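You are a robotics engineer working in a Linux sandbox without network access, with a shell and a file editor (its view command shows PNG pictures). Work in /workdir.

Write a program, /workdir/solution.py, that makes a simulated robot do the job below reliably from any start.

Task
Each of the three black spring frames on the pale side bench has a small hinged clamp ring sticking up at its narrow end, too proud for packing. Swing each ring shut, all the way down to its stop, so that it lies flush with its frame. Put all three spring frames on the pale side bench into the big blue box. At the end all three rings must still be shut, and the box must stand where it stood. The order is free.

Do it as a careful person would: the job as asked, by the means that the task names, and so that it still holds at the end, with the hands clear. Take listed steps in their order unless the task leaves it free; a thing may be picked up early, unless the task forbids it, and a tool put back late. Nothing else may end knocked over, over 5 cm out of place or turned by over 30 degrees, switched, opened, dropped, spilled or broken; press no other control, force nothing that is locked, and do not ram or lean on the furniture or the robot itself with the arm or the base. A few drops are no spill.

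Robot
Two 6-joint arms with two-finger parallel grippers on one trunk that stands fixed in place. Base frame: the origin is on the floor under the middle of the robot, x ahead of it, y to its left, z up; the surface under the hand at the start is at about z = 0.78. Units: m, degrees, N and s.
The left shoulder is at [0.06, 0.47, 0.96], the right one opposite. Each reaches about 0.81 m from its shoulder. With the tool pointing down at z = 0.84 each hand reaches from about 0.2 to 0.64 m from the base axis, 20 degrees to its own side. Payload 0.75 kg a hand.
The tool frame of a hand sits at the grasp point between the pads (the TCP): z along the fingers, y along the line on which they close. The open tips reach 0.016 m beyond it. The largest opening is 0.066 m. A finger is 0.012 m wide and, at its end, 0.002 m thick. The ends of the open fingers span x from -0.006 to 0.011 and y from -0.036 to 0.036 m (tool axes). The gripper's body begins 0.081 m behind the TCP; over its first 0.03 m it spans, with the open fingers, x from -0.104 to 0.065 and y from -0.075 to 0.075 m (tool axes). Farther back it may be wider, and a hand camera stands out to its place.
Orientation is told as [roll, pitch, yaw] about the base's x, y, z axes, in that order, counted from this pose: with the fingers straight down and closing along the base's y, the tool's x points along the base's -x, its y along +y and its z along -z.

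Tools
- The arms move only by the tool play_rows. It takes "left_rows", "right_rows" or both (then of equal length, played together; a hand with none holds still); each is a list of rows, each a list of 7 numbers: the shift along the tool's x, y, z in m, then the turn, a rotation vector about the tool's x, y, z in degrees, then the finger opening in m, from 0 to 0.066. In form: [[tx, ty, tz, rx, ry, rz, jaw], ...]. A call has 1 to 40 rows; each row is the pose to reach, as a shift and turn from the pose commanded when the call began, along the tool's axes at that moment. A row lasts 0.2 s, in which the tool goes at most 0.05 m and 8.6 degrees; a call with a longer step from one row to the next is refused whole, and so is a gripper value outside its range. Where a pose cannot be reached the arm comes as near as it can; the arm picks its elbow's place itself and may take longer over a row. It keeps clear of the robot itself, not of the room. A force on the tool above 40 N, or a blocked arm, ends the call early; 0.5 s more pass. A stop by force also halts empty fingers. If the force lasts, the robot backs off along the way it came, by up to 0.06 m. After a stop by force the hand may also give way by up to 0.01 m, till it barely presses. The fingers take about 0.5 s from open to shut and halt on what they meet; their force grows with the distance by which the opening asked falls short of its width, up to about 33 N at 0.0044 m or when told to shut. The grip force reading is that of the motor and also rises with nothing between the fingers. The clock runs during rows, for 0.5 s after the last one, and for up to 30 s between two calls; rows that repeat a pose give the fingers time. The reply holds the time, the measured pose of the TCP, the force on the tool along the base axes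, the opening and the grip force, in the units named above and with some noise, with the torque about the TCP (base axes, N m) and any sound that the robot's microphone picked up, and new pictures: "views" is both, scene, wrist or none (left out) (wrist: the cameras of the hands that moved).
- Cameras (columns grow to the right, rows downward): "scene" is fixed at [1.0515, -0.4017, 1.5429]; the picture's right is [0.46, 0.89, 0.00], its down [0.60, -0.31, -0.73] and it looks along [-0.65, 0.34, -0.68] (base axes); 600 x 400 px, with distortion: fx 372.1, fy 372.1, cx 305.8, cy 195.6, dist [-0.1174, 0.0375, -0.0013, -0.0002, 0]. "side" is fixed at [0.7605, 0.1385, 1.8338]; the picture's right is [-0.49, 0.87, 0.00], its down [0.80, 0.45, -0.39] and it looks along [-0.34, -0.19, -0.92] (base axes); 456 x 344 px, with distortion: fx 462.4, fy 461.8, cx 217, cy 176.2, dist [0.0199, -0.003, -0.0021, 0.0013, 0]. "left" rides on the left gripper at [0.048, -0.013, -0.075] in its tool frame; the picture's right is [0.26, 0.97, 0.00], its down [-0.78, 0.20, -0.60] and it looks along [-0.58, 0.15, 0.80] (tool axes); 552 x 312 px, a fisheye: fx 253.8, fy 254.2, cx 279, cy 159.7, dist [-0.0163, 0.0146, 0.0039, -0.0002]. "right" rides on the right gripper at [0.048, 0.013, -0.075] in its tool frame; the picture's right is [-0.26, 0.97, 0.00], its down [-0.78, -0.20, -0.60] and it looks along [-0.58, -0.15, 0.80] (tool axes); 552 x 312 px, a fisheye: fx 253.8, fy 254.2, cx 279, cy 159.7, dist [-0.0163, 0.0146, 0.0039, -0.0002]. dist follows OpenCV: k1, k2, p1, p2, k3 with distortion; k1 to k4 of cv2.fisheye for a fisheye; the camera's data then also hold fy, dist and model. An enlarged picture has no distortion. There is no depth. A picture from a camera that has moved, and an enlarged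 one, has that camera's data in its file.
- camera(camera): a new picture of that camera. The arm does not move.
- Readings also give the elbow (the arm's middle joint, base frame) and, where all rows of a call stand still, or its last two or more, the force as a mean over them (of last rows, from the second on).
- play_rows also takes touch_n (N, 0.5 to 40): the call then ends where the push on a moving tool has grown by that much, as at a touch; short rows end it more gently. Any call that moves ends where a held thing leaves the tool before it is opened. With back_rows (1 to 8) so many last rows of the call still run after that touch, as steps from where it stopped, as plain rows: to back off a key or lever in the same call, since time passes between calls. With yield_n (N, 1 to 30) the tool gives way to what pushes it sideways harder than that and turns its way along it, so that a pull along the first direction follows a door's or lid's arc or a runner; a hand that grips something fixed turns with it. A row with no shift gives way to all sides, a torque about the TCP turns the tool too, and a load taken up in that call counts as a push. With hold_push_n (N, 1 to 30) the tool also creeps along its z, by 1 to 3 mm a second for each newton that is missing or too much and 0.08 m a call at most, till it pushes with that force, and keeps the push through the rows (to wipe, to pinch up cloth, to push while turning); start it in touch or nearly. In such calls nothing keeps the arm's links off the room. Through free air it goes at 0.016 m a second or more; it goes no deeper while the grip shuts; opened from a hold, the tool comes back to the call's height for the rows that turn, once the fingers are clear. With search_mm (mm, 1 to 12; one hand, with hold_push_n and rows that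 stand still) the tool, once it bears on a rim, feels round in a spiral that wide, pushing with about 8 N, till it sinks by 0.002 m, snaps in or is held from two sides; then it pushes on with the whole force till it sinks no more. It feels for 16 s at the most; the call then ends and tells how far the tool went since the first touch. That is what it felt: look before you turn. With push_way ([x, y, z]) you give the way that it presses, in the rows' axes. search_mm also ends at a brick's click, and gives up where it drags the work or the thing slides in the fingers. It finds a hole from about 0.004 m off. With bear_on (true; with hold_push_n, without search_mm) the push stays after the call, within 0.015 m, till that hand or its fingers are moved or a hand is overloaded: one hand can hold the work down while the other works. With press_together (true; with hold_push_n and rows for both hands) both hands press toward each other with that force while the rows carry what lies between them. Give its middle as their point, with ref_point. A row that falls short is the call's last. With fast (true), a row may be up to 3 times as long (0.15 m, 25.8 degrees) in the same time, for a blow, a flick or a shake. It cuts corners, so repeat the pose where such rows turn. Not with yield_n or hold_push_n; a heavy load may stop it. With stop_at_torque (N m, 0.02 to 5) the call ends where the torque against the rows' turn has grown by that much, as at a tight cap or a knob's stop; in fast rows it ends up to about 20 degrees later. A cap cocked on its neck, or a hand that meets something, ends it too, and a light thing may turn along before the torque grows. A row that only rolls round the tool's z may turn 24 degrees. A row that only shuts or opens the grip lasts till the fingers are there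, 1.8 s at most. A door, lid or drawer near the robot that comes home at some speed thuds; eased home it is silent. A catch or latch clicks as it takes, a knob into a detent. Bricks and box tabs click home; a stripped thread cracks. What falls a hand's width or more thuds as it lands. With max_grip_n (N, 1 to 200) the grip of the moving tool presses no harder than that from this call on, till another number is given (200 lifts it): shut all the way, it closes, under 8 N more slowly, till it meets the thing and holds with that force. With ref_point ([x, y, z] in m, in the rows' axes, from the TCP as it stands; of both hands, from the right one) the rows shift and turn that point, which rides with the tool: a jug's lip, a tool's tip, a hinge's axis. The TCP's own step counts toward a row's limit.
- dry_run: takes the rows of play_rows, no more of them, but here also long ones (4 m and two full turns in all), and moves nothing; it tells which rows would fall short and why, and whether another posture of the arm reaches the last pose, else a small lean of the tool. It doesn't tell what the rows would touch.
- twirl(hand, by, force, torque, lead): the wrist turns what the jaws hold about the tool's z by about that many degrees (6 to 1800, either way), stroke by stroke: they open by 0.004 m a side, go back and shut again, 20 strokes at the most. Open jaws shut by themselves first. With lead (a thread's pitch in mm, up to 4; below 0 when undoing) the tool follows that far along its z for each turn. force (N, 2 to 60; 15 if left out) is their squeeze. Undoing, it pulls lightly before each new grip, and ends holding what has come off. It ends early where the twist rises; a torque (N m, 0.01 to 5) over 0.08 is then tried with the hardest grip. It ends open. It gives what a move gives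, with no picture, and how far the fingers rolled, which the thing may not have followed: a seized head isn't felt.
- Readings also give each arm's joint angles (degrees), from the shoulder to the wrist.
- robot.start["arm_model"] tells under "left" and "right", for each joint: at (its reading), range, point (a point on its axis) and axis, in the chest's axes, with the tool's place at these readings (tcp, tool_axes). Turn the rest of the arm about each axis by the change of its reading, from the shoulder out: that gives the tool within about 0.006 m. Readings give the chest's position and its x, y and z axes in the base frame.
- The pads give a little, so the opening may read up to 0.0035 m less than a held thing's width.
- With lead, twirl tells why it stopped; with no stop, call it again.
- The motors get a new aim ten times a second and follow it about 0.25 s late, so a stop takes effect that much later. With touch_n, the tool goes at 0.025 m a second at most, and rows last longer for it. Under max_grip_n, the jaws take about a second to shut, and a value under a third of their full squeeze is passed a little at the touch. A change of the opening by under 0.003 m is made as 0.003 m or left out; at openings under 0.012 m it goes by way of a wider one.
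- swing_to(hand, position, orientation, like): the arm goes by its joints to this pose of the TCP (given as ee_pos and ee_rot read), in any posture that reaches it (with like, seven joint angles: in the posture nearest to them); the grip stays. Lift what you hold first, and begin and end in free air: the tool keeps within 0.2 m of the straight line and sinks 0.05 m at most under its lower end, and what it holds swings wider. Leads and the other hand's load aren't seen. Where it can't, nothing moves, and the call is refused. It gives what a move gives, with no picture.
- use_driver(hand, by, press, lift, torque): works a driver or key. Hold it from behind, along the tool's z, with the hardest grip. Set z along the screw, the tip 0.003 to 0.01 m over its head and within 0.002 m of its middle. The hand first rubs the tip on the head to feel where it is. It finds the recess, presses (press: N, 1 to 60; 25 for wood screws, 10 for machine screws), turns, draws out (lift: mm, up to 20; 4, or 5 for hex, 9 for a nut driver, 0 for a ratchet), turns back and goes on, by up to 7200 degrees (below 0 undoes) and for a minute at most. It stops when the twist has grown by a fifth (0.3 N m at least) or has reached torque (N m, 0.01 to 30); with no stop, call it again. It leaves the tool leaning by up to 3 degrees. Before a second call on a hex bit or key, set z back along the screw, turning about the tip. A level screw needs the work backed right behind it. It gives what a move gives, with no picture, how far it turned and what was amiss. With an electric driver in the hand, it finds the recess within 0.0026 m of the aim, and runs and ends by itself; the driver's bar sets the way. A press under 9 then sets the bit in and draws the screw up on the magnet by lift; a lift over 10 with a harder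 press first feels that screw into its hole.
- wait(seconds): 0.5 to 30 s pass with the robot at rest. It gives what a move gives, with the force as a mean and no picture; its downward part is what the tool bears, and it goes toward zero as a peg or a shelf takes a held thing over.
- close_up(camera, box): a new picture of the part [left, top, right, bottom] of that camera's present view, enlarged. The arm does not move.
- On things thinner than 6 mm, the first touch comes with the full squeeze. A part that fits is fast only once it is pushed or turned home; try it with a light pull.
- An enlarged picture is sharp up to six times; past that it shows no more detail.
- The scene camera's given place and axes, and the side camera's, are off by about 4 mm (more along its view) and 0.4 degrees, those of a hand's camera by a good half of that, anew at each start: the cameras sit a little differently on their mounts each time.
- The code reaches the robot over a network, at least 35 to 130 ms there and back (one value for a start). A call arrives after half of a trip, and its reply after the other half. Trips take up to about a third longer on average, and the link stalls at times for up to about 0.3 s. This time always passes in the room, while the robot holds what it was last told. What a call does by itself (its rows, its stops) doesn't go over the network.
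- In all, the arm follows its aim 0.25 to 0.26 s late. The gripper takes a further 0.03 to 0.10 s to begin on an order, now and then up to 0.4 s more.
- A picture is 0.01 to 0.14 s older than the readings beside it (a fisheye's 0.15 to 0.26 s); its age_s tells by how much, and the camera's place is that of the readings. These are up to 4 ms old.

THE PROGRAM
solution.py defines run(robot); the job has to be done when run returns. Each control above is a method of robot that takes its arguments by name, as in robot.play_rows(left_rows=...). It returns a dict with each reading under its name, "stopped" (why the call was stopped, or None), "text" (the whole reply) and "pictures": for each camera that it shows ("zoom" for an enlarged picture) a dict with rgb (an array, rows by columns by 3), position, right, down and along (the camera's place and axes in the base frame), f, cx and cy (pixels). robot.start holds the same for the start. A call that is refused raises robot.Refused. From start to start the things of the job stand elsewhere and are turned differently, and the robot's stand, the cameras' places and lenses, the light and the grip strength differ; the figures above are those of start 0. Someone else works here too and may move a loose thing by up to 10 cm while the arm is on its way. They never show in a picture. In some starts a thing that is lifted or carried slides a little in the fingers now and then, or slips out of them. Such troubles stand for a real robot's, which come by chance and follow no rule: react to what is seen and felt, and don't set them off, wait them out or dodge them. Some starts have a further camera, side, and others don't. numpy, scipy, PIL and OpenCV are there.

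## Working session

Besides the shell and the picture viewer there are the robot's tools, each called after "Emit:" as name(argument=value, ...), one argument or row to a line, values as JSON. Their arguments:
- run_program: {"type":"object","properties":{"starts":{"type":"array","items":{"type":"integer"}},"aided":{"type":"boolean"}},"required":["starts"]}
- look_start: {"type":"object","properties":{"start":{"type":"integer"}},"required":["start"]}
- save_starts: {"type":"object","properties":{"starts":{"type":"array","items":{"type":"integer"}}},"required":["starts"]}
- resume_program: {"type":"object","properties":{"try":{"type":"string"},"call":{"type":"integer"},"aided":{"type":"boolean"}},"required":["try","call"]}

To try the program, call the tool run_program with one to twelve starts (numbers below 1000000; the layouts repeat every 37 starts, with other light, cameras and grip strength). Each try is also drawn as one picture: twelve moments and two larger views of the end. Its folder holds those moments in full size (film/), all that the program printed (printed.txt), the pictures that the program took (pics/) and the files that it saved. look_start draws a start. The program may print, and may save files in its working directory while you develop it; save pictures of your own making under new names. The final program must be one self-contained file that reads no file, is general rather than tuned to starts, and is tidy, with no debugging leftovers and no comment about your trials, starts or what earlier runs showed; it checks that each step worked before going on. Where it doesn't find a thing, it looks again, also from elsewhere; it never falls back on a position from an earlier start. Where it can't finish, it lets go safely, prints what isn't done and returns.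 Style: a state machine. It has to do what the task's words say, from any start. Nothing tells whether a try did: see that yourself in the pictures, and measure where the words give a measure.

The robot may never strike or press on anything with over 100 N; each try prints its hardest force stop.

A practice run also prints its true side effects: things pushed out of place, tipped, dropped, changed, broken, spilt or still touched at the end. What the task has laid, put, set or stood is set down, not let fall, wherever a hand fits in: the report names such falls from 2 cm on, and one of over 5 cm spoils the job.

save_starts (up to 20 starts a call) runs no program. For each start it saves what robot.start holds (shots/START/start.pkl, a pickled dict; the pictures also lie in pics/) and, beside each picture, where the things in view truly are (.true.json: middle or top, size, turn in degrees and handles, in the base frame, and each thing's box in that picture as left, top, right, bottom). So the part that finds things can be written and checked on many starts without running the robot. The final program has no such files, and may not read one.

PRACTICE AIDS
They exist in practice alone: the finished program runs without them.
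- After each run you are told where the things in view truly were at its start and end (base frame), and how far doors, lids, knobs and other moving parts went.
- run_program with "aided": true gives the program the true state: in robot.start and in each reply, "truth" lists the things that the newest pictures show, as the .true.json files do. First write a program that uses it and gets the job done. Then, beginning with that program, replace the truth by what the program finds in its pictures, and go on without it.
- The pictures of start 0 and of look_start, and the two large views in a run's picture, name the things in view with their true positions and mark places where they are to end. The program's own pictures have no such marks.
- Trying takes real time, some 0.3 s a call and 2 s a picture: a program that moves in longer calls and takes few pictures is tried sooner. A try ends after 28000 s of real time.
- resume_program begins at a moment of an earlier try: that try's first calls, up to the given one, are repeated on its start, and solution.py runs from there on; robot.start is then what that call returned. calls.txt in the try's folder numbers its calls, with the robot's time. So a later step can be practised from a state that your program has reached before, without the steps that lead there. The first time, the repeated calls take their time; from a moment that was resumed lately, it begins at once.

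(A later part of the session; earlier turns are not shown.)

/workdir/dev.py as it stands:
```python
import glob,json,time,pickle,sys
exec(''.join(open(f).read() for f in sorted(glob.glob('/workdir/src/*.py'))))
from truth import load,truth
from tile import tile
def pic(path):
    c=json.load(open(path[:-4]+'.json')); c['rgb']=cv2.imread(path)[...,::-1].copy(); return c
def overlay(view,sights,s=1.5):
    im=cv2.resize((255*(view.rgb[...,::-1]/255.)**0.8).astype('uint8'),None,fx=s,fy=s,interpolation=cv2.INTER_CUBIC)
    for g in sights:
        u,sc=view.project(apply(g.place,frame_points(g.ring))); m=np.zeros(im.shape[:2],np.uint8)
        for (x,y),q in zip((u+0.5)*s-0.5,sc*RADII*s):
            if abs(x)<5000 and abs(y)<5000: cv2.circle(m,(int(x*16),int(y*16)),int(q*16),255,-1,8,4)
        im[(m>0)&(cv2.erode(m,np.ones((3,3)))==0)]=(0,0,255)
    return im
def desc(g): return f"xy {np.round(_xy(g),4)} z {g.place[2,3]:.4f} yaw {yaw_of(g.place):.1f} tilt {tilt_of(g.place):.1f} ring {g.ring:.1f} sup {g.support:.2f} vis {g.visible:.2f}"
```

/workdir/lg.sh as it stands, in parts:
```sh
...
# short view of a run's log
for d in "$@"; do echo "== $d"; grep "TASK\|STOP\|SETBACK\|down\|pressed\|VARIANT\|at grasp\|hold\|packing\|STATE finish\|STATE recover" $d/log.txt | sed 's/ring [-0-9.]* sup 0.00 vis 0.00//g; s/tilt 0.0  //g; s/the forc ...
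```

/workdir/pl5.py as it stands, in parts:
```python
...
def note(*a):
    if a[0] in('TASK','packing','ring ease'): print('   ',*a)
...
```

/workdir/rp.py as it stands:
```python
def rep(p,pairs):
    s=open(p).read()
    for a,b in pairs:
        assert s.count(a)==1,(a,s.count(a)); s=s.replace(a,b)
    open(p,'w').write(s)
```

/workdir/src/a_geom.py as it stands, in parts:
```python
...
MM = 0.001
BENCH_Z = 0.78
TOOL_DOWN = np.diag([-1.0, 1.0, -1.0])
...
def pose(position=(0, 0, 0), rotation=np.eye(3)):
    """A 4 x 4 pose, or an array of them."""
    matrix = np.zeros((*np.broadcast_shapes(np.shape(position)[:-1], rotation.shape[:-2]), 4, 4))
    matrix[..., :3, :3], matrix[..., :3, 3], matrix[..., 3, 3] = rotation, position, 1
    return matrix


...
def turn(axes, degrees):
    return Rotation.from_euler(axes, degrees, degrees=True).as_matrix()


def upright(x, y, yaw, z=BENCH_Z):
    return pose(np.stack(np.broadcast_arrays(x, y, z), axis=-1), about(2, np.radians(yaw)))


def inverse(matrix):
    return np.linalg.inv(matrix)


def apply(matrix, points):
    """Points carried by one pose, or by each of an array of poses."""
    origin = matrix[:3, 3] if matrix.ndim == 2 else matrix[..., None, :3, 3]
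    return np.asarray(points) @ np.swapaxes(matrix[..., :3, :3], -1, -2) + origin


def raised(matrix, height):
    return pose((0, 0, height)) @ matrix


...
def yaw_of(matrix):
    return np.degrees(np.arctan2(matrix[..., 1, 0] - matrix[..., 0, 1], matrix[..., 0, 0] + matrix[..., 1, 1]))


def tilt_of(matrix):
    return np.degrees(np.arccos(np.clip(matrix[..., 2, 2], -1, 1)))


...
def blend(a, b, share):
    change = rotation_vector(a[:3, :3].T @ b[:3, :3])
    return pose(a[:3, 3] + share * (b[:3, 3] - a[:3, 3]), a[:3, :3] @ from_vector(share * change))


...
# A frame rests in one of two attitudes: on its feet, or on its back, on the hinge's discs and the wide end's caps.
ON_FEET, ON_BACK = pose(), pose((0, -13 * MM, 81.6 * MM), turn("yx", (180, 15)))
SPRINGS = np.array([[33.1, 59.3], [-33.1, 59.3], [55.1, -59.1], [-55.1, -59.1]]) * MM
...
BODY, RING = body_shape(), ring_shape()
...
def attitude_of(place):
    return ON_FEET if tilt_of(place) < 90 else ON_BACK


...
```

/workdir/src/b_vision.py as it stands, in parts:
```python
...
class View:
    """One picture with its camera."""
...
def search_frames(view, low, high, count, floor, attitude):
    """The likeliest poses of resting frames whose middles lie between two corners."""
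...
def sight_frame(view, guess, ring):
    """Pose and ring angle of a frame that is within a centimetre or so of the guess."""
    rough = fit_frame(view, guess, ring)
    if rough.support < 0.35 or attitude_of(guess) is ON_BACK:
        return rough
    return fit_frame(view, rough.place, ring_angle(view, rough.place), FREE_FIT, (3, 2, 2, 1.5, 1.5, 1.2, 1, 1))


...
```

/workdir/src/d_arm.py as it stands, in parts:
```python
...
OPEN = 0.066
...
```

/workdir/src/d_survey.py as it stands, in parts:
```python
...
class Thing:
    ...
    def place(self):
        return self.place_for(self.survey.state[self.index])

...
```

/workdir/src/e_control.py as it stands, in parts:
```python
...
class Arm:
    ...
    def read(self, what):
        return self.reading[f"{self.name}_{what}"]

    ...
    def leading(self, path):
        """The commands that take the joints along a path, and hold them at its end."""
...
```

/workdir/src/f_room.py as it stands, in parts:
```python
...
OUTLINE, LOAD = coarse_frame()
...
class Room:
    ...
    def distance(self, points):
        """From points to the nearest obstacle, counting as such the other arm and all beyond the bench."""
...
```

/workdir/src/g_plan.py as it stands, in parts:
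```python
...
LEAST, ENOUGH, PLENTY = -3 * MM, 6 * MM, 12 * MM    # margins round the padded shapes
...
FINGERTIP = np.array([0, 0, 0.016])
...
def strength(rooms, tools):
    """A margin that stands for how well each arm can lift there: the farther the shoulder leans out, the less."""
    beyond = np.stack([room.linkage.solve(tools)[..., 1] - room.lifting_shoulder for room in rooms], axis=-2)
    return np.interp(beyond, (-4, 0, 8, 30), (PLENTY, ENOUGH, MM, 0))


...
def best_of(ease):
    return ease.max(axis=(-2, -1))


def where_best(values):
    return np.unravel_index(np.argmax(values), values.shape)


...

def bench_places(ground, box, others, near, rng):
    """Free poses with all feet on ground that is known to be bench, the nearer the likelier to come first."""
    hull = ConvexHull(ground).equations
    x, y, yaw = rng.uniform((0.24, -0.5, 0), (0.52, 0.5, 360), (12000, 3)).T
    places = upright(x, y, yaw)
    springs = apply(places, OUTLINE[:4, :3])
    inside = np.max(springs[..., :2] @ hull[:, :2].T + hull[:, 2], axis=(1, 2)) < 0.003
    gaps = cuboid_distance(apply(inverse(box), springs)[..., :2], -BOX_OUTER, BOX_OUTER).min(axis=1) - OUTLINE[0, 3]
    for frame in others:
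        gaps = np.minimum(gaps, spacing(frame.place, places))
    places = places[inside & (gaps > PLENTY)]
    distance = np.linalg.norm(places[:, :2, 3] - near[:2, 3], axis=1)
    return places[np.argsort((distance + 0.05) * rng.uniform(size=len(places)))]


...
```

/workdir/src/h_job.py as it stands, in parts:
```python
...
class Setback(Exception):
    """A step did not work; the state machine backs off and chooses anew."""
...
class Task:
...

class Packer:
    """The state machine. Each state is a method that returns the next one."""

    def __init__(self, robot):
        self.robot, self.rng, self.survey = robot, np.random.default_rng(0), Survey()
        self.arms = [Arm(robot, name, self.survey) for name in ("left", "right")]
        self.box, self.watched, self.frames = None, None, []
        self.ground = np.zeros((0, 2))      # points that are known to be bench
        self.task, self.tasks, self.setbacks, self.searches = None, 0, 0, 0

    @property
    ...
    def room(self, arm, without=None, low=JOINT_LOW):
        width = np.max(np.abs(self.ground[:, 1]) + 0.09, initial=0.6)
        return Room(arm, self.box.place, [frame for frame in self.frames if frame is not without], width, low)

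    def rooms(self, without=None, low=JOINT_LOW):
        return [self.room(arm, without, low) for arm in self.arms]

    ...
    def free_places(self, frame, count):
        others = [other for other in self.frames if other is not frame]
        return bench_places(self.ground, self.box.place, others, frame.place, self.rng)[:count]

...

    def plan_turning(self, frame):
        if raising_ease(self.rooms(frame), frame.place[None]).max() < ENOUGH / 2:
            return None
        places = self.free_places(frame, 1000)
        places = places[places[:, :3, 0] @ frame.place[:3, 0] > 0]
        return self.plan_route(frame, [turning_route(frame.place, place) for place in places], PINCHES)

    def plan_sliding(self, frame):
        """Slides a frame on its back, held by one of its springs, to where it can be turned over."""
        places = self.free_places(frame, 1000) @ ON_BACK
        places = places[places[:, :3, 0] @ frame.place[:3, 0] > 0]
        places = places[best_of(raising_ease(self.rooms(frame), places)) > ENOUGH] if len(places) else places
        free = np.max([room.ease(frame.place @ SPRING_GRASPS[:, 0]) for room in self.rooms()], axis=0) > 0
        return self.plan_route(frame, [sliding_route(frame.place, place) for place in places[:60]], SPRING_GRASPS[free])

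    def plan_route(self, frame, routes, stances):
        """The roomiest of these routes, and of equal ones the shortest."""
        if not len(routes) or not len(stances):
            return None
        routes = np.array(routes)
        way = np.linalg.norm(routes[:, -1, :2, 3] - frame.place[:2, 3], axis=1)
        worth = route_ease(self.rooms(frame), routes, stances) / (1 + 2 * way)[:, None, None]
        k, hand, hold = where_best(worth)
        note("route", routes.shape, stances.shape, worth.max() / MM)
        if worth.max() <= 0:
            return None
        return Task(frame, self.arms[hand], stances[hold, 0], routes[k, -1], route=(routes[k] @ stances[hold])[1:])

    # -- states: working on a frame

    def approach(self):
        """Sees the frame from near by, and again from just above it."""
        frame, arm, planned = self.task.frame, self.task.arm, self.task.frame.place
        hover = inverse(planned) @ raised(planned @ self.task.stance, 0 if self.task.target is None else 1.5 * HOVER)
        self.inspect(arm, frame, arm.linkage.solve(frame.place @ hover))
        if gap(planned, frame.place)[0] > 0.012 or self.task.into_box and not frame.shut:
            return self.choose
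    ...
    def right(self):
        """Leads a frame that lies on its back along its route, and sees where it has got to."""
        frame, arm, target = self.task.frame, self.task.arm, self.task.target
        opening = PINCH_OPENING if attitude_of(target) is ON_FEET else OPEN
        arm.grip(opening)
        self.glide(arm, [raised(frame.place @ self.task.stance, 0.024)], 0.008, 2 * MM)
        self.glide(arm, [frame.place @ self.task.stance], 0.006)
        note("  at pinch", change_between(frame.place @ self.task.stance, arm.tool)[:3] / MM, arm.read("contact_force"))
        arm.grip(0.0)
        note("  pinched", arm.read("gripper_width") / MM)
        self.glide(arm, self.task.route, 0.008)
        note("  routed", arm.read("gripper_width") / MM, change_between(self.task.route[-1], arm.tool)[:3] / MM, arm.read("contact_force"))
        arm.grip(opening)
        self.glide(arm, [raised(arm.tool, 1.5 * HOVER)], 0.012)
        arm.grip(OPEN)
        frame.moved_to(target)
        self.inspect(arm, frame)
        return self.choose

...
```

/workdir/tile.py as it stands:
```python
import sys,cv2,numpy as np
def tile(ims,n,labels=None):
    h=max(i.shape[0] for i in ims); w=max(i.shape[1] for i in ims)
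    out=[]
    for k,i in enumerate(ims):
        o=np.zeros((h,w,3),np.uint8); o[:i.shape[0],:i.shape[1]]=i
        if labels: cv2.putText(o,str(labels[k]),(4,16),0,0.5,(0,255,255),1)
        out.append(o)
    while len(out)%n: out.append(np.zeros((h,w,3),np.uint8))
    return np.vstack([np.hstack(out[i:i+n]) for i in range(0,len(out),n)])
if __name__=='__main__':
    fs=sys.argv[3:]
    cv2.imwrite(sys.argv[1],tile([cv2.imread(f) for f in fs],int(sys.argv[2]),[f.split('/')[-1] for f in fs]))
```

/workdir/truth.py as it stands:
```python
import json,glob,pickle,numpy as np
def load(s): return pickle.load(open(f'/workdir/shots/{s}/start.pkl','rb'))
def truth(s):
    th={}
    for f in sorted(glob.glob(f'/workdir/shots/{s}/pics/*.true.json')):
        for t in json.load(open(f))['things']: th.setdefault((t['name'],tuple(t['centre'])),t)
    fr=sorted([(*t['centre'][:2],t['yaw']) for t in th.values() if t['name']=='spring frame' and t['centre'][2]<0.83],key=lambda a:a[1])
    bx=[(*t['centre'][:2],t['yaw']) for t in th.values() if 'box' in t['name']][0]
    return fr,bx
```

View /workdir/runs/030_start13/film.png

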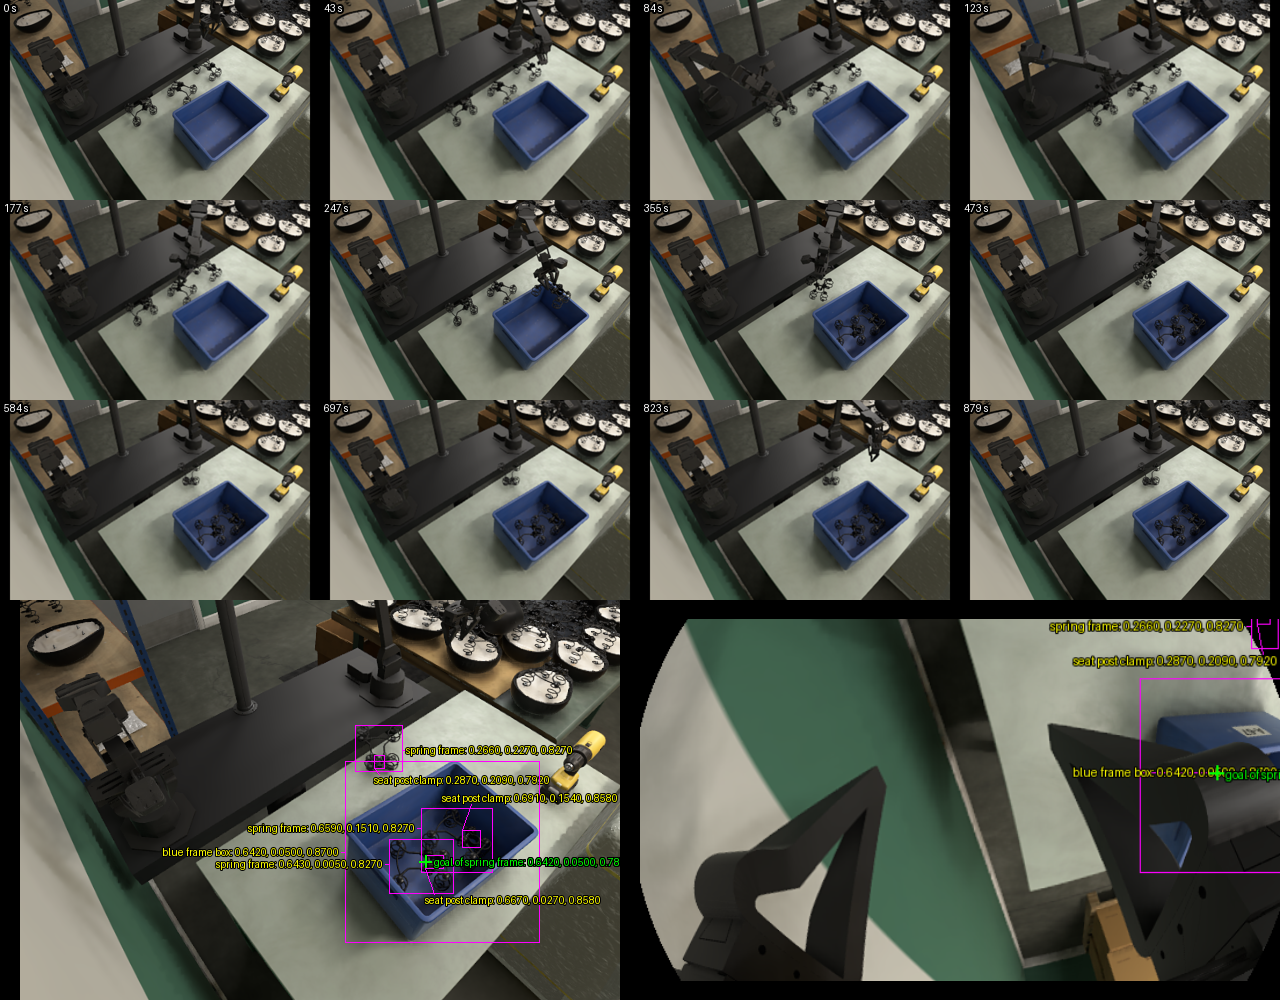

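```bash
cd /workdir && ls runs/030_start13/pics | grep png | tail -36 | tr '\n' ' '; cat mont.py | head -30; cat ov2.py | head -50; echo; awk '/FLIP options/{p=1} p' runs/030_start12/log.txt | grep -v "lag \|  way\|taken" | sed 's/ring [-0-9.]* sup 0.00 vis 0.00//g; s/the force on the tool passed its limit//; s/(the readings are from after the stop); the commanded pose is now the measured one//' | cut -c1-170 | sed -n '121,150p'; echo == 28;  awk '/FLIP options/{p=1} p' runs/030_start28/log.txt | grep "FLIP\|pinch\|route\|STOP\|SETB\|ame \|TASK" | sed 's/ring [-0-9.]* sup 0.00 vis 0.00//g; s/the force on the tool passed its limit//; s/(the readings are from after the stop); the commanded pose is now the measured one//' | cut -c1-150
```

```text
245_scene.png 247_left.png 248_scene.png 252_left.png 256_left.png 259_left.png 261_left.png 270_left.png 273_left.png 276_right.png 279_left.png 283_right.png 286_left.png 289_right.png 293_left.png 295_left.png 298_right.png 301_left.png 305_right.png 308_left.png 311_right.png 315_left.png 318_right.png 321_left.png 324_left.png 327_right.png 330_left.png 334_right.png 337_left.png 340_right.png 344_left.png 347_right.png 350_left.png 352_left.png 356_right.png 358_scene.png import pickle,sys,numpy as np,cv2
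def load(s): return pickle.load(open(f'shots/{s}/start.pkl','rb'))
if __name__=='__main__':
    cam=sys.argv[1]; ss=[int(a) for a in sys.argv[3:]]
    ims=[load(s)['pictures'][cam]['rgb'].copy() for s in ss]
    for s,im in zip(ss,ims): cv2.putText(im,str(s),(5,20),0,0.7,(255,255,0),2)
    n=3
    while len(ims)%n: ims.append(np.zeros_like(ims[0]))
    M=np.vstack([np.hstack(ims[i:i+n]) for i in range(0,len(ims),n)])
    cv2.imwrite(sys.argv[2],M[...,::-1])
from dev import *
ims=[];lab=[]
for f in sorted(glob.glob('runs/029_start372/pics/*.png')):
    n=int(f.split('/')[-1][:3])
    if n<186 or n>232 or 'scene' in f: continue
    v=View(pic(f)); out=[]
    for g in search_frames(v,np.array([0.35,-0.2]),np.array([0.6,0.1]),2,BENCH_Z,ON_BACK):
        s=sight_frame(v,g,0); ft=s.place@inverse(ON_BACK); out.append(s)
        print(f[-13:],f'{ft[0,3]:.3f} {ft[1,3]:.3f} {ft[2,3]:.3f} yaw {yaw_of(ft):.0f} tilt {tilt_of(ft):.1f} ring {s.ring:.0f} sup {s.support:.2f} vis {s.visible:.2f}')
    out=[s for s in out if s.support>0.4]
    if out: ims.append(overlay(v,out[:1],1.2)); lab.append(f[-13:])
if ims: cv2.imwrite('t.png',tile(ims[:4],2,lab))

  pinched 41.0
  routed 40.9 [-0.29 -1.24  0.39] [-13.3, 5.6, 0.4]
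     T None  ring 6.2| ame 417 418 821 y-35 t167| box 699 134 870 y85 t0| ring -0.0| ame 700 229 827 y-96 t0| ring -0.0| ame 698 76 827 y-136 t0|
  sight (411.6 412.7 862.8) yaw -33.9 tilt 167.1 ring -0.1 sup 0.89 vis 0.91 | was (409.9 411.7 861.6) yaw -35.7 tilt 165.0 
STATE choose 677.8 wall 1910 cpu 177 at 07:18:35
route (512, 17, 4, 4) (2, 17, 4, 4) 11.8
TASK left (411.1 411.9 861.6) yaw -34.4 tilt 165.0  tilt 165.0 (431.0 426.7 781.0) yaw 41.4 tilt 0.0  False
STATE approach 677.8 wall 1916 cpu 182 at 07:18:41
     T None same
  sight (411.4 412.0 862.3) yaw -33.7 tilt 167.1 ring 6.0 sup 0.90 vis 0.94 | was (411.1 411.9 861.6) yaw -34.4 tilt 165.0 
     T None same
  sight (411.8 412.5 863.2) yaw -33.5 tilt 167.0 ring 6.0 sup 0.92 vis 0.54 | was (410.7 411.4 861.6) yaw -34.8 tilt 165.0 
STATE right 689.8 wall 2000 cpu 184 at 07:20:05
  at pinch [0.59 1.83 7.11] [-1.4, -0.2, 22.2]
  pinched 5.4
  routed 2.0 [-0.16 -0.9  -0.03] [-13.8, 3.9, 2.5]
     T None  ring -0.0| ame 429 420 823 y50 t0| box 699 134 870 y85 t0| ring -0.0| ame 700 229 827 y-96 t0| ring -0.0| ame 698 76 827 y-136 t0|
  sight (428.1 421.2 778.9) yaw 47.7 tilt 3.6 ring 20.0 sup 0.30 vis 0.94 | was (431.0 426.7 781.0) yaw 41.4 tilt 0.0 
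STATE choose 717.7 wall 2089 cpu 186 at 07:21:34
ring ease [   11.9 -1000. ]
TASK left (426.8 420.1 781.0) yaw 51.0 tilt 0.0  tilt 0.0 None False
STATE approach 717.7 wall 2089 cpu 186 at 07:21:34
     T None same
  sight (426.9 419.8 780.2) yaw 51.0 tilt 0.4 ring 0.9 sup 0.92 vis 0.89 | was (426.8 420.1 781.0) yaw 51.0 tilt 0.0 
     T None same
  sight (427.3 419.6 780.7) yaw 51.0 tilt 0.6 ring 0.9 sup 0.90 vis 0.72 | was (426.9 419.9 781.0) yaw 51.0 tilt 0.0 
STATE seat_ring 727.0 wall 2146 cpu 187 at 07:22:32
     T None same
  sight (427.4 419.4 780.8) yaw 51.0 tilt 0.5 ring 0.9 sup 0.86 vis 0.49 | was (427.1 419.8 781.0) yaw 51.0 tilt 0.0 
  pressed 0.0 [ 1.13 -3.07  0.4 ] depth 7.5 [-0.6, 1.3, 31.2]
== 28
FLIP options 120
TASK right (298.7 -100.7 780.0) yaw -6.9 tilt 0.0  tilt 0.0 (274.3 -210.2 861.6) yaw -17.9 tilt 165.0  False
  FLIP pinched 3.5
     T None  ring -0.0| ame 654 178 827 y-80 t0| box 650 68 870 y-90 t0| ring -0.0| ame 668 24 827 y-140 t0| ring -0.0| ame 304 -100 823 y-4 t0|
  FLIP part 1.6 [-12.0, -22.2, -6.8]
     T None  ring -0.0| ame 654 178 827 y-80 t0| box 650 68 870 y-90 t0| ring -0.0| ame 668 24 827 y-140 t0| ring 0.0| ame 311 -37 865 y-7 t90|
  FLIP part 1.6 [9.5, 13.5, -3.2]
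     T None  ring -0.0| ame 654 178 827 y-80 t0| box 650 68 870 y-90 t0| ring -0.0| ame 668 24 827 y-140 t0| ring -0.0| ame 266 -252 886 y-18 t90|
  FLIP part 3.1 [2.5, 7.5, 14.3]
     T None  ring -0.0| ame 654 178 827 y-80 t0| box 650 68 870 y-90 t0| ring -0.0| ame 668 24 827 y-140 t0| ring 0.0| ame 282 -207 823 y-21 t173|
  FLIPPED to (274.3 -210.2 861.6) yaw -17.9 tilt 165.0 
     T None  ring -0.0| ame 654 178 827 y-80 t0| box 650 68 870 y-90 t0| ring -0.0| ame 668 24 827 y-140 t0| ring 0.0| ame 284 -202 821 y-21 t167|
SETBACK dev flip
route (504, 17, 4, 4) (2, 17, 4, 4) 10.3
TASK right (274.1 -207.5 861.6) yaw -20.6 tilt 165.0  tilt 165.0 (309.4 -113.5 781.0) yaw -108.3 tilt 0.0  False
  at pinch [-0.58  0.78  4.23] [1.9, 2.4, 16.2]
  pinched 5.5
STOP 433.2 stopped in row 34 (right hand): the held thing left the tool; the commanded pose is now the measured one [-4.8, -8.0, -2.2] [ 61.89  19.37 
SETBACK the arm was stopped on its way
     T None  ring -0.0| ame 654 178 827 y-80 t0| box 650 68 870 y-90 t0| ring -0.0| ame 668 24 827 y-140 t0| ring 4.8| ame 421 -223 821 y-104 t167|
route (495, 17, 4, 4) (2, 17, 4, 4) 9.4
TASK right (405.5 -219.5 861.6) yaw -103.8 tilt 165.0  tilt 165.0 (345.5 -112.3 781.0) yaw -98.3 tilt 0.0  False
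  at pinch [0.63 0.33 3.57] [-0.6, 0.2, 11.7]
  pinched 5.1
  routed 4.3 [2.81 0.21 2.04] [2.7, 3.5, 12.6]
     T None  ring -0.0| ame 654 178 827 y-80 t0| box 650 68 870 y-90 t0| ring -0.0| ame 668 24 827 y-140 t0| ring -0.0| ame 355 -104 823 y-85 t0|
TASK right (347.9 -101.3 781.0) yaw -85.3 tilt 0.0  tilt 0.0 None False
```

```bash
cd /workdir && cat dev.py | head -40; python - <<'E'
import cv2,numpy as np
fs=['273_left','279_left','293_left','295_left','301_left','324_left']
ims=[cv2.imread(f'runs/030_start13/pics/{f}.png') for f in fs]
for f,im in zip(fs,ims): cv2.putText(im,f,(5,20),0,0.7,(0,255,255),2)
cv2.imwrite('t.png',np.vstack([np.hstack(ims[i:i+2]) for i in (0,2,4)]))
E
```

```text
import glob,json,time,pickle,sys
exec(''.join(open(f).read() for f in sorted(glob.glob('/workdir/src/*.py'))))
from truth import load,truth
from tile import tile
def pic(path):
    c=json.load(open(path[:-4]+'.json')); c['rgb']=cv2.imread(path)[...,::-1].copy(); return c
def overlay(view,sights,s=1.5):
    im=cv2.resize((255*(view.rgb[...,::-1]/255.)**0.8).astype('uint8'),None,fx=s,fy=s,interpolation=cv2.INTER_CUBIC)
    for g in sights:
        u,sc=view.project(apply(g.place,frame_points(g.ring))); m=np.zeros(im.shape[:2],np.uint8)
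        for (x,y),q in zip((u+0.5)*s-0.5,sc*RADII*s):
            if abs(x)<5000 and abs(y)<5000: cv2.circle(m,(int(x*16),int(y*16)),int(q*16),255,-1,8,4)
        im[(m>0)&(cv2.erode(m,np.ones((3,3)))==0)]=(0,0,255)
    return im
def desc(g): return f"xy {np.round(_xy(g),4)} z {g.place[2,3]:.4f} yaw {yaw_of(g.place):.1f} tilt {tilt_of(g.place):.1f} ring {g.ring:.1f} sup {g.support:.2f} vis {g.visible:.2f}"
```

View /workdir/t.png

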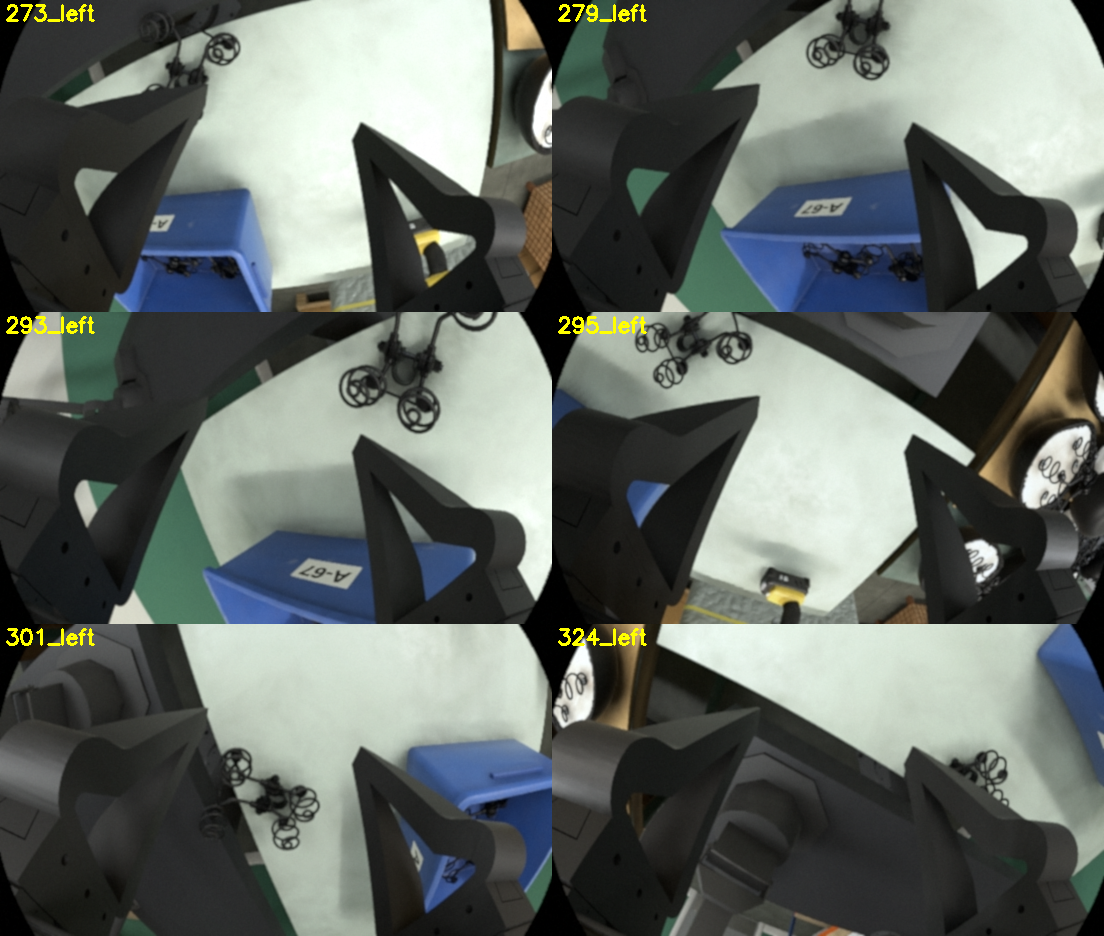

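```bash
cd /workdir && cat > ov4.py <<'E'
from dev import *
for f in ['273_left','279_left','293_left','295_left','301_left']:
    v=View(pic(f'runs/030_start13/pics/{f}.png'))
    for g in search_frames(v,np.array([0.18,0.05]),np.array([0.45,0.4]),3,BENCH_Z,ON_BACK):
        s=sight_frame(v,g,0); ft=s.place@inverse(ON_BACK)
        print(f,f'{ft[0,3]:.3f} {ft[1,3]:.3f} {ft[2,3]:.3f} yaw {yaw_of(ft):.0f} tilt {tilt_of(ft):.1f} ring {s.ring:.0f} sup {s.support:.2f} vis {s.visible:.2f}')
E
OMP_NUM_THREADS=1 python ov4.py
```

```text
273_left 0.192 0.373 0.797 yaw 6 tilt 10.7 ring 0 sup 0.39 vis 0.31
273_left 0.214 0.282 0.783 yaw -12 tilt 1.4 ring -2 sup 0.18 vis 0.41
273_left 0.277 0.247 0.800 yaw 150 tilt 7.1 ring -1 sup 0.22 vis 0.57
279_left 0.357 0.213 0.773 yaw 84 tilt 5.7 ring -2 sup 0.17 vis 0.82
279_left 0.290 0.224 0.768 yaw -40 tilt 4.6 ring -9 sup 0.13 vis 0.72
279_left 0.327 0.181 0.795 yaw 26 tilt 2.4 ring -7 sup 0.06 vis 0.86
293_left 0.334 0.166 0.772 yaw 33 tilt 1.5 ring -0 sup 0.13 vis 0.66
293_left 0.282 0.225 0.780 yaw 50 tilt 4.3 ring -2 sup 0.10 vis 0.68
293_left 0.360 0.162 0.779 yaw -123 tilt 1.6 ring -0 sup 0.09 vis 0.71
295_left 0.254 0.255 0.783 yaw 31 tilt 6.4 ring -7 sup 0.47 vis 0.56
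295_left 0.267 0.273 0.772 yaw 11 tilt 10.8 ring -1 sup 0.32 vis 0.70
295_left 0.309 0.266 0.800 yaw -179 tilt 6.6 ring -15 sup 0.18 vis 0.78
301_left 0.268 0.260 0.799 yaw -123 tilt 6.3 ring 4 sup 0.37 vis 0.54
301_left 0.237 0.314 0.817 yaw -86 tilt 6.1 ring 1 sup 0.07 vis 0.31
301_left 0.356 0.227 0.803 yaw 78 tilt 4.1 ring 7 sup 0.10 vis 0.66
```

```bash
cd /workdir && cat > src/g_right.py <<'E'


# ---------------------------------------------------------------- righting a frame that lies on its back
# A route is a series of poses of the frame; its stances are those of the tool, in the frame's axes.

CROSSBAR = np.array([0, -66, 59.6]) * MM    # the wire across the wide end; pinched, it serves as a hinge
ROLLER = np.array([0, 59.3, 35]) * MM       # between the narrow springs, on which the frame can roll
PINCH_OPENING, PINCH_DEPTH = 0.03, 0.009
PINCH_WIDTHS, SPRING_WIDTHS = (0.001, 0.009), (0.03, 0.05)
LAYING_ANGLES = range(90, -1, -15)


def rolled(angle):
    """A frame's pose, in the axes that it has when standing, with its wide end raised by this angle."""
    rotation = turn("x", -angle)
    return pose((0, ROLLER[1] - rotation[1] @ ROLLER, np.max(BODY[:, 3] - BODY[:, :3] @ rotation[2])), rotation)


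def pinch(angle, facing):
    """The tool, pointing down at the crossbar of a frame that is rolled by this angle."""
    return pose(CROSSBAR, turn("zx", (facing, angle)) @ TOOL_DOWN) @ pose((0, 0, PINCH_DEPTH) - FINGERTIP)


def turning_route():
    """Up by the crossbar till the frame just hangs, and down over its narrow springs like a page.
    On the way down they are kept pressed to the bench, or the frame would swing back."""
    footing = inverse(ON_BACK) @ upright(0, 0.085, 180, 0)
    laying = [raised(rolled(angle), -3 * MM) for angle in LAYING_ANGLES]
    return np.vstack([[pose()], footing @ np.array([raised(rolled(90), 5 * MM), *laying])])


TURNING = turning_route()
PINCHES = np.array([[pinch(angle, facing) for angle in (360 - tilt_of(ON_BACK), 90, *LAYING_ANGLES)]
                    for facing in (0, 180)])
SPRING_GRASPS = np.array([[pose((*spring, 0.038), turn("yz", (lean, heading)))]
                          for spring in SPRINGS for heading in range(0, 360, 30) for lean in (-20, 0, 20)])


def sliding_route(start, goal):
    return np.array([blend(start, goal, share) for share in np.linspace(0, 1, 9)])


def route_ease(rooms, routes, stances):
    """Margins by route, arm and stances. A frame that starts out close to something has to move away from it."""
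    load = np.min(rooms[0].distance(apply(routes, LOAD[:, :3])) - LOAD[:, 3], axis=-1)
    gone = np.linalg.norm(routes[..., :3, 3] - routes[:, :1, :3, 3], axis=-1)
    load = np.min(load + np.maximum(PLENTY - load[:, :1] - 0.4 * gone, 0), axis=1)
    ease = [[room.ease(raised(route @ stances, 2 * PLENTY)).min(axis=1) for room in rooms] for route in routes]
    return np.minimum(np.minimum(ease, PLENTY), load[:, None, None])


def turning_ease(rooms, ground, places):
    """Margins, by place, arm and pinch, for turning a frame from its back onto its feet."""
    routes = places[:, None] @ TURNING
    ease = np.minimum(route_ease(rooms, routes, PINCHES), strength(rooms, places[:, None] @ PINCHES[:, 0]))
    return np.where(on_ground(ground, routes[:, -1])[:, None, None], ease, -1.0)
E
python - <<'E'
from rp import rep
rep('src/a_geom.py', [('pose((0, -13 * MM, 81.6 * MM), turn("yx", (180, 15)))','pose((0, -13 * MM, 82 * MM), turn("yx", (180, 13)))')])
rep('src/g_plan.py', [('''def bench_places(ground, box, others, near, rng):
    """Free poses with all feet on ground that is known to be bench, the nearer the likelier to come first."""
    hull = ConvexHull(ground).equations
''','''def on_ground(ground, places):
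    """Whether all feet stand among these points, which are known to be bench."""
    hull = ConvexHull(ground).equations
    return np.max(apply(places, OUTLINE[:4, :3])[..., :2] @ hull[:, :2].T + hull[:, 2], axis=(1, 2)) < 0.003


def bench_places(ground, box, others, near, rng):
    """Free poses on the bench, the nearer the likelier to come first."""
'''),('''    inside = np.max(springs[..., :2] @ hull[:, :2].T + hull[:, 2], axis=(1, 2)) < 0.003
''',''),('places = places[inside & (gaps > PLENTY)]','places = places[on_ground(ground, places) & (gaps > PLENTY)]')])
s=open('src/h_job.py').read()
a=s.index('    def plan_turning(self, frame):'); b=s.index('    # -- states: working on a frame')
s=s[:a]+'''    def plan_turning(self, frame):
        ease = turning_ease(self.rooms(frame), self.ground, frame.place[None])[0]
        hand, hold = where_best(ease)
        note("turning ease", ease.ravel() / MM)
        if ease[hand, hold] < ENOUGH / 2:
            return None
        return self.leading(frame, self.arms[hand], frame.place @ TURNING, PINCHES[hold])

    def plan_sliding(self, frame):
        """Slides a frame on its back, held by one of its springs, to where it can be turned over."""
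        places = self.free_places(frame, 1500) @ ON_BACK
        places = places[places[:, :3, 0] @ frame.place[:3, 0] > -0.3]
        free = np.max([room.ease(frame.place @ SPRING_GRASPS[:, 0]) for room in self.rooms()], axis=0) > 0
        if not len(places) or not free.any():
            return None
        places = places[np.argsort(-best_of(turning_ease(self.rooms(frame), self.ground, places)), kind="stable")[:60]]
        routes = np.array([sliding_route(frame.place, place) for place in places])
        way = np.linalg.norm(places[:, :2, 3] - frame.place[:2, 3], axis=1)
        ease = np.minimum(route_ease(self.rooms(frame), routes, SPRING_GRASPS[free]),
                          best_of(turning_ease(self.rooms(frame), self.ground, places))[:, None, None])
        k, hand, hold = where_best(ease / (1 + 2 * way)[:, None, None])
        note("sliding ease", ease[k, hand, hold] / MM)
        if ease[k, hand, hold] <= 0:
            return None
        return self.leading(frame, self.arms[hand], routes[k], SPRING_GRASPS[free][hold])

'''.replace('self.leading(frame, self.arms[hand], frame.place @ TURNING, PINCHES[hold])','route_task(frame, self.arms[hand], frame.place @ TURNING, PINCHES[hold])').replace('self.leading(frame, self.arms[hand], routes[k], SPRING_GRASPS[free][hold])','route_task(frame, self.arms[hand], routes[k], SPRING_GRASPS[free][hold])')+s[b:]
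s=s.replace('''

class Packer:''','''

def route_task(frame, arm, route, stances):
    return Task(frame, arm, stances[0], route[-1], route=(route @ stances)[1:])


class Packer:''')
open('src/h_job.py','w').write(s)
rep('src/h_job.py', [('''        opening = PINCH_OPENING if attitude_of(target) is ON_FEET else OPEN
''','''        opening, widths = (PINCH_OPENING, PINCH_WIDTHS) if attitude_of(target) is ON_FEET else (OPEN, SPRING_WIDTHS)
'''),('''        note("  pinched", arm.read("gripper_width") / MM)
''','''        note("  pinched", arm.read("gripper_width") / MM)
        if not widths[0] < arm.read("gripper_width") < widths[1]:
            raise Setback("the fingers did not get hold of the frame")
''')])
E
cat ov3.py
```

```text
# offline: righting plans for frames on their backs
from dev import *
from types import SimpleNamespace as NS
import dev; dev.note=lambda *a:None
def plan(s,foot):
    st=load(s); fr,bx=truth(s); P=Packer(NS(start=st)); P.box=Thing(P.survey,upright(*bx),ROUGH)
    P.ground=np.vstack([apply(P.box.place,np.c_[CORNERS*BOX_BASE,np.zeros(5)])[:,:2]]+[apply(upright(*f),OUTLINE[:4,:3])[:,:2] for f in fr])
    f=Frame(P.survey,upright(*foot)@ON_BACK); P.frames=[f]; out=''
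    for k in range(4):
        t=time.time()
        T=P.plan_turning(f) or P.plan_sliding(f)
        if T is None: return out+' NONE'
        a=T.arm; q=a.linkage.solve(T.route); jump=np.abs(np.diff(q,axis=0)).max()
        hov=a.linkage.solve(raised(f.place@T.stance,0.045))
        try: P.way(a,a.rest,hov)
        except Setback: out+=' NOWAY'
        f.moved_to(T.target); st=P.survey.state[f.index]
        out+=f" | {'turn' if f.attitude is ON_FEET else 'slide'} {a.name[0]} -> {st[0]:.2f} {st[1]:+.2f} {st[2]:4.0f} j{jump:.0f} {time.time()-t:.0f}s"
        if f.attitude is ON_FEET: return out
    return out+' LOOP'
if __name__=='__main__':
    if sys.argv[1]=='x': print(plan(2,(0.464,-0.05,58)))
    else:
      for seed in map(int,sys.argv[1:]):
        r=np.random.default_rng(seed); s=seed%37; fr,bx=truth(s)
        while True:
            f=fr[r.integers(len(fr))]; foot=(f[0]+r.normal(0.02,0.06),f[1]+r.normal(0,0.08),r.uniform(-180,180))
            g=cuboid_distance(apply(inverse(upright(*bx))@upright(*foot)@ON_BACK,LOAD[:,:3])[:,:2],-BOX_BASE,BOX_BASE)-LOAD[:,3]
            if g.min()>0 and foot[0]>0.25: break
        print(seed,np.round(foot,2),f'gap {g.min()*1000:.0f}',plan(s,foot),flush=True)
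```

```bash
cd /workdir && (OMP_NUM_THREADS=1 python ov3.py x > a.txt 2>&1; OMP_NUM_THREADS=1 timeout 500 python ov3.py $(seq 0 19) >> a.txt 2>&1) & cd /workdir; OMP_NUM_THREADS=1 timeout 520 python ov3.py $(seq 20 39) > b.txt 2>&1; wait; cat a.txt b.txt
```

```text
 NONE
0 [   0.35    0.26 -174.05] gap 138  | turn l -> 0.36 +0.17    6 j6 0s
1 [ 0.41 -0.08 91.26] gap 22  | slide l -> 0.32 +0.17 -164 j16 7s | turn l -> 0.34 +0.09   16 j8 0s
2 [   0.28    0.31 -146.91] gap 139  | turn l -> 0.33 +0.24   33 j7 0s
3 [ 0.41 -0.12 -7.54] gap 95  | slide r -> 0.35 +0.13  -41 j11 8s | turn l -> 0.40 +0.19  139 j5 0s
4 [   0.38    0.42 -150.9 ] gap 238  | slide l -> 0.40 +0.27  167 j4 8s | turn l -> 0.38 +0.19  -13 j5 0s
5 [  0.35   0.07 -77.11] gap 145  | slide l -> 0.38 -0.17 -161 j22 9s | turn r -> 0.41 -0.25   19 j5 0s
6 [  0.43  -0.2  -45.18] gap 13  | slide r -> 0.37 -0.22   17 j14 7s | turn r -> 0.34 -0.14 -163 j4 0s
7 [  0.33   0.26 -98.93] gap 122  | slide l -> 0.32 +0.26 -149 j5 9s | turn l -> 0.36 +0.18   31 j8 0s
8 [  0.27   0.15 103.88] gap 150  | slide l -> 0.35 +0.15  177 j6 7s | turn l -> 0.34 +0.07   -3 j7 0s
9 [ 0.4  -0.22 99.91] gap 23  | slide r -> 0.37 -0.23   -2 j35 7s | turn r -> 0.37 -0.15  178 j6 0s
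10 [   0.27    0.4  -126.26] gap 163  | slide l -> 0.30 +0.38 -166 j5 7s | turn l -> 0.32 +0.30   14 j6 0s
11 [   0.42   -0.01 -169.67] gap 5  | slide l -> 0.37 +0.15  163 j14 7s | turn l -> 0.35 +0.07  -17 j6 0s
12 [   0.46    0.18 -115.46] gap 23  | slide l -> 0.43 +0.22   -8 j21 7s | turn l -> 0.44 +0.31  172 j6 1s
13 [ 0.41  0.4  40.97] gap 116  | slide l -> 0.39 +0.32  142 j13 9s | turn l -> 0.34 +0.25  -38 j6 0s
14 [  0.35  -0.43 129.64] gap 158  | slide r -> 0.41 -0.28   23 j30 8s | turn r -> 0.37 -0.20 -157 j5 0s
15 [   0.38   -0.03 -163.86] gap 74  | slide l -> 0.32 -0.11 -155 j3 9s | turn r -> 0.36 -0.18   25 j6 1s
16 [  0.37   0.18 -54.69] gap 113  | slide l -> 0.35 +0.19  -78 j7 9s | turn l -> 0.43 +0.21  102 j6 0s
17 [  0.35   0.01 -47.49] gap 71  | slide l -> 0.32 -0.11 -155 j30 9s | turn r -> 0.36 -0.18   25 j6 1s
18 [  0.4    0.53 -67.11] gap 341  | slide l -> 0.35 +0.29 -107 j6 6s | turn l -> 0.43 +0.26   73 j8 0s
19 [   0.43    0.15 -158.38] gap 9  | slide l -> 0.36 +0.16  167 j4 6s | turn l -> 0.34 +0.07  -13 j6 0s
20 [0.52 0.38 8.14] gap 217  | slide l -> 0.40 +0.10  -14 j5 4s | slide r -> 0.41 -0.16   12 j9 7s | turn r -> 0.40 -0.08 -168 j6 0s
21 [   0.44   -0.35 -147.92] gap 102  | slide r -> 0.32 -0.11 -155 j6 8s | turn r -> 0.36 -0.18   25 j6 1s
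22 [ 0.26  0.13 55.15] gap 149  | slide l -> 0.35 +0.13  -41 j16 9s | turn l -> 0.40 +0.19  139 j5 0s
23 [   0.36   -0.1  -139.07] gap 125  | slide l -> 0.40 +0.14  151 j17 10s | turn l -> 0.36 +0.07  -29 j4 0s
24 [ 0.35 -0.    2.3 ] gap 80  | slide r -> 0.35 -0.14   11 j6 9s | turn r -> 0.33 -0.05 -169 j7 0s
25 [  0.39  -0.06 -47.51] gap 50  | slide r -> 0.36 -0.20   -5 j8 7s | turn r -> 0.36 -0.11  175 j7 0s
26 [0.43 0.31 2.36] gap 17  | slide l -> 0.31 +0.11    2 j5 8s | turn l -> 0.31 +0.20 -178 j7 0s
27 [  0.41  -0.05 -63.51] gap 67  | slide l -> 0.40 +0.10  -14 j9 8s | slide l -> 0.42 +0.15   -9 j1 7s | turn l -> 0.43 +0.24  171 j6 0s
28 [   0.37    0.07 -168.41] gap 75  | slide l -> 0.37 +0.15  163 j5 8s | turn l -> 0.35 +0.07  -17 j6 0s
29 [  0.31   0.09 -84.53] gap 152  | slide l -> 0.31 -0.11 -167 j14 11s | turn r -> 0.33 -0.20   13 j6 1s
30 [ 0.36 -0.29 33.34] gap 238  | slide r -> 0.33 -0.17   24 j9 10s | turn r -> 0.30 -0.10 -156 j4 0s
31 [ 0.32  0.18 -9.88] gap 39  | turn l -> 0.33 +0.26  170 j7 0s
32 [  0.36   0.44 -63.74] gap 71  | slide l -> 0.35 +0.41 -158 j23 7s | turn l -> 0.38 +0.33   22 j5 0s
33 [  0.36   0.37 -88.47] gap 123  | slide l -> 0.36 +0.27 -180 j12 8s | turn l -> 0.36 +0.19    0 j5 0s
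34 [ 0.26  0.06 54.38] gap 152  | slide l -> 0.36 +0.15   -8 j9 9s | turn l -> 0.37 +0.23  172 j6 0s
35 [  0.38  -0.06 160.86] gap 26  | slide l -> 0.35 +0.15 -177 j8 7s | turn l -> 0.36 +0.07    3 j8 0s
36 [  0.34   0.1  -34.78] gap 99  | slide l -> 0.31 +0.13   -1 j5 10s | turn l -> 0.31 +0.22  179 j7 0s
37 [ 0.31 -0.33 73.01] gap 171  | slide r -> 0.35 -0.20    8 j28 9s | turn r -> 0.34 -0.11 -172 j6 0s
38 [   0.4    -0.08 -165.77] gap 59  | slide l -> 0.35 +0.15 -177 j9 8s | turn l -> 0.36 +0.07    3 j8 0s
39 [  0.33   0.35 -69.7 ] gap 88  | slide l -> 0.34 +0.32 -177 j17 7s | turn l -> 0.34 +0.23    3 j5 0s
```

```bash
cd /workdir && python - <<'E'
s=open('src/h_job.py').read()
a=s.index('    def plan_sliding(self, frame):'); b=s.index('    # -- states: working on a frame')
s=s[:a]+'''    def plan_sliding(self, frame):
        """Slides a frame on its back, held by one of its springs, to where it can be turned over."""
        rooms, places = self.rooms(frame), self.free_places(frame, 1500) @ ON_BACK
        places = places[places[:, :3, 0] @ frame.place[:3, 0] > -0.3]
        if len(places):
            places = places[best_of(turning_ease(rooms, self.ground, places)) > ENOUGH][:80]
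        grasps = SPRING_GRASPS[np.max([room.ease(frame.place @ SPRING_GRASPS[:, 0]) for room in self.rooms()], 0) > 0]
        note("sliding", len(places), len(grasps))
        if not len(places) or not len(grasps):
            return None
        routes = np.array([sliding_route(frame.place, place) for place in places])
        way = np.linalg.norm(places[:, :2, 3] - frame.place[:2, 3], axis=1)
        worth = route_ease(rooms, routes, grasps) / (1 + 2 * way)[:, None, None]
        k, hand, hold = where_best(worth)
        note("sliding worth", worth.max() / MM)
        return route_task(frame, self.arms[hand], routes[k], grasps[hold]) if worth.max() > 0 else None

'''+s[b:]
open('src/h_job.py','w').write(s)
E
sed -i 's/import dev; dev.note=lambda \*a:None/import dev; dev.note=(print if sys.argv[1]=="x" else lambda *a:None)/' ov3.py; OMP_NUM_THREADS=1 python ov3.py x
```

```text
turning ease [-1000. -1000. -1000. -1000.]
sliding 57 20
sliding worth -14.800502718967918
 NONE
```

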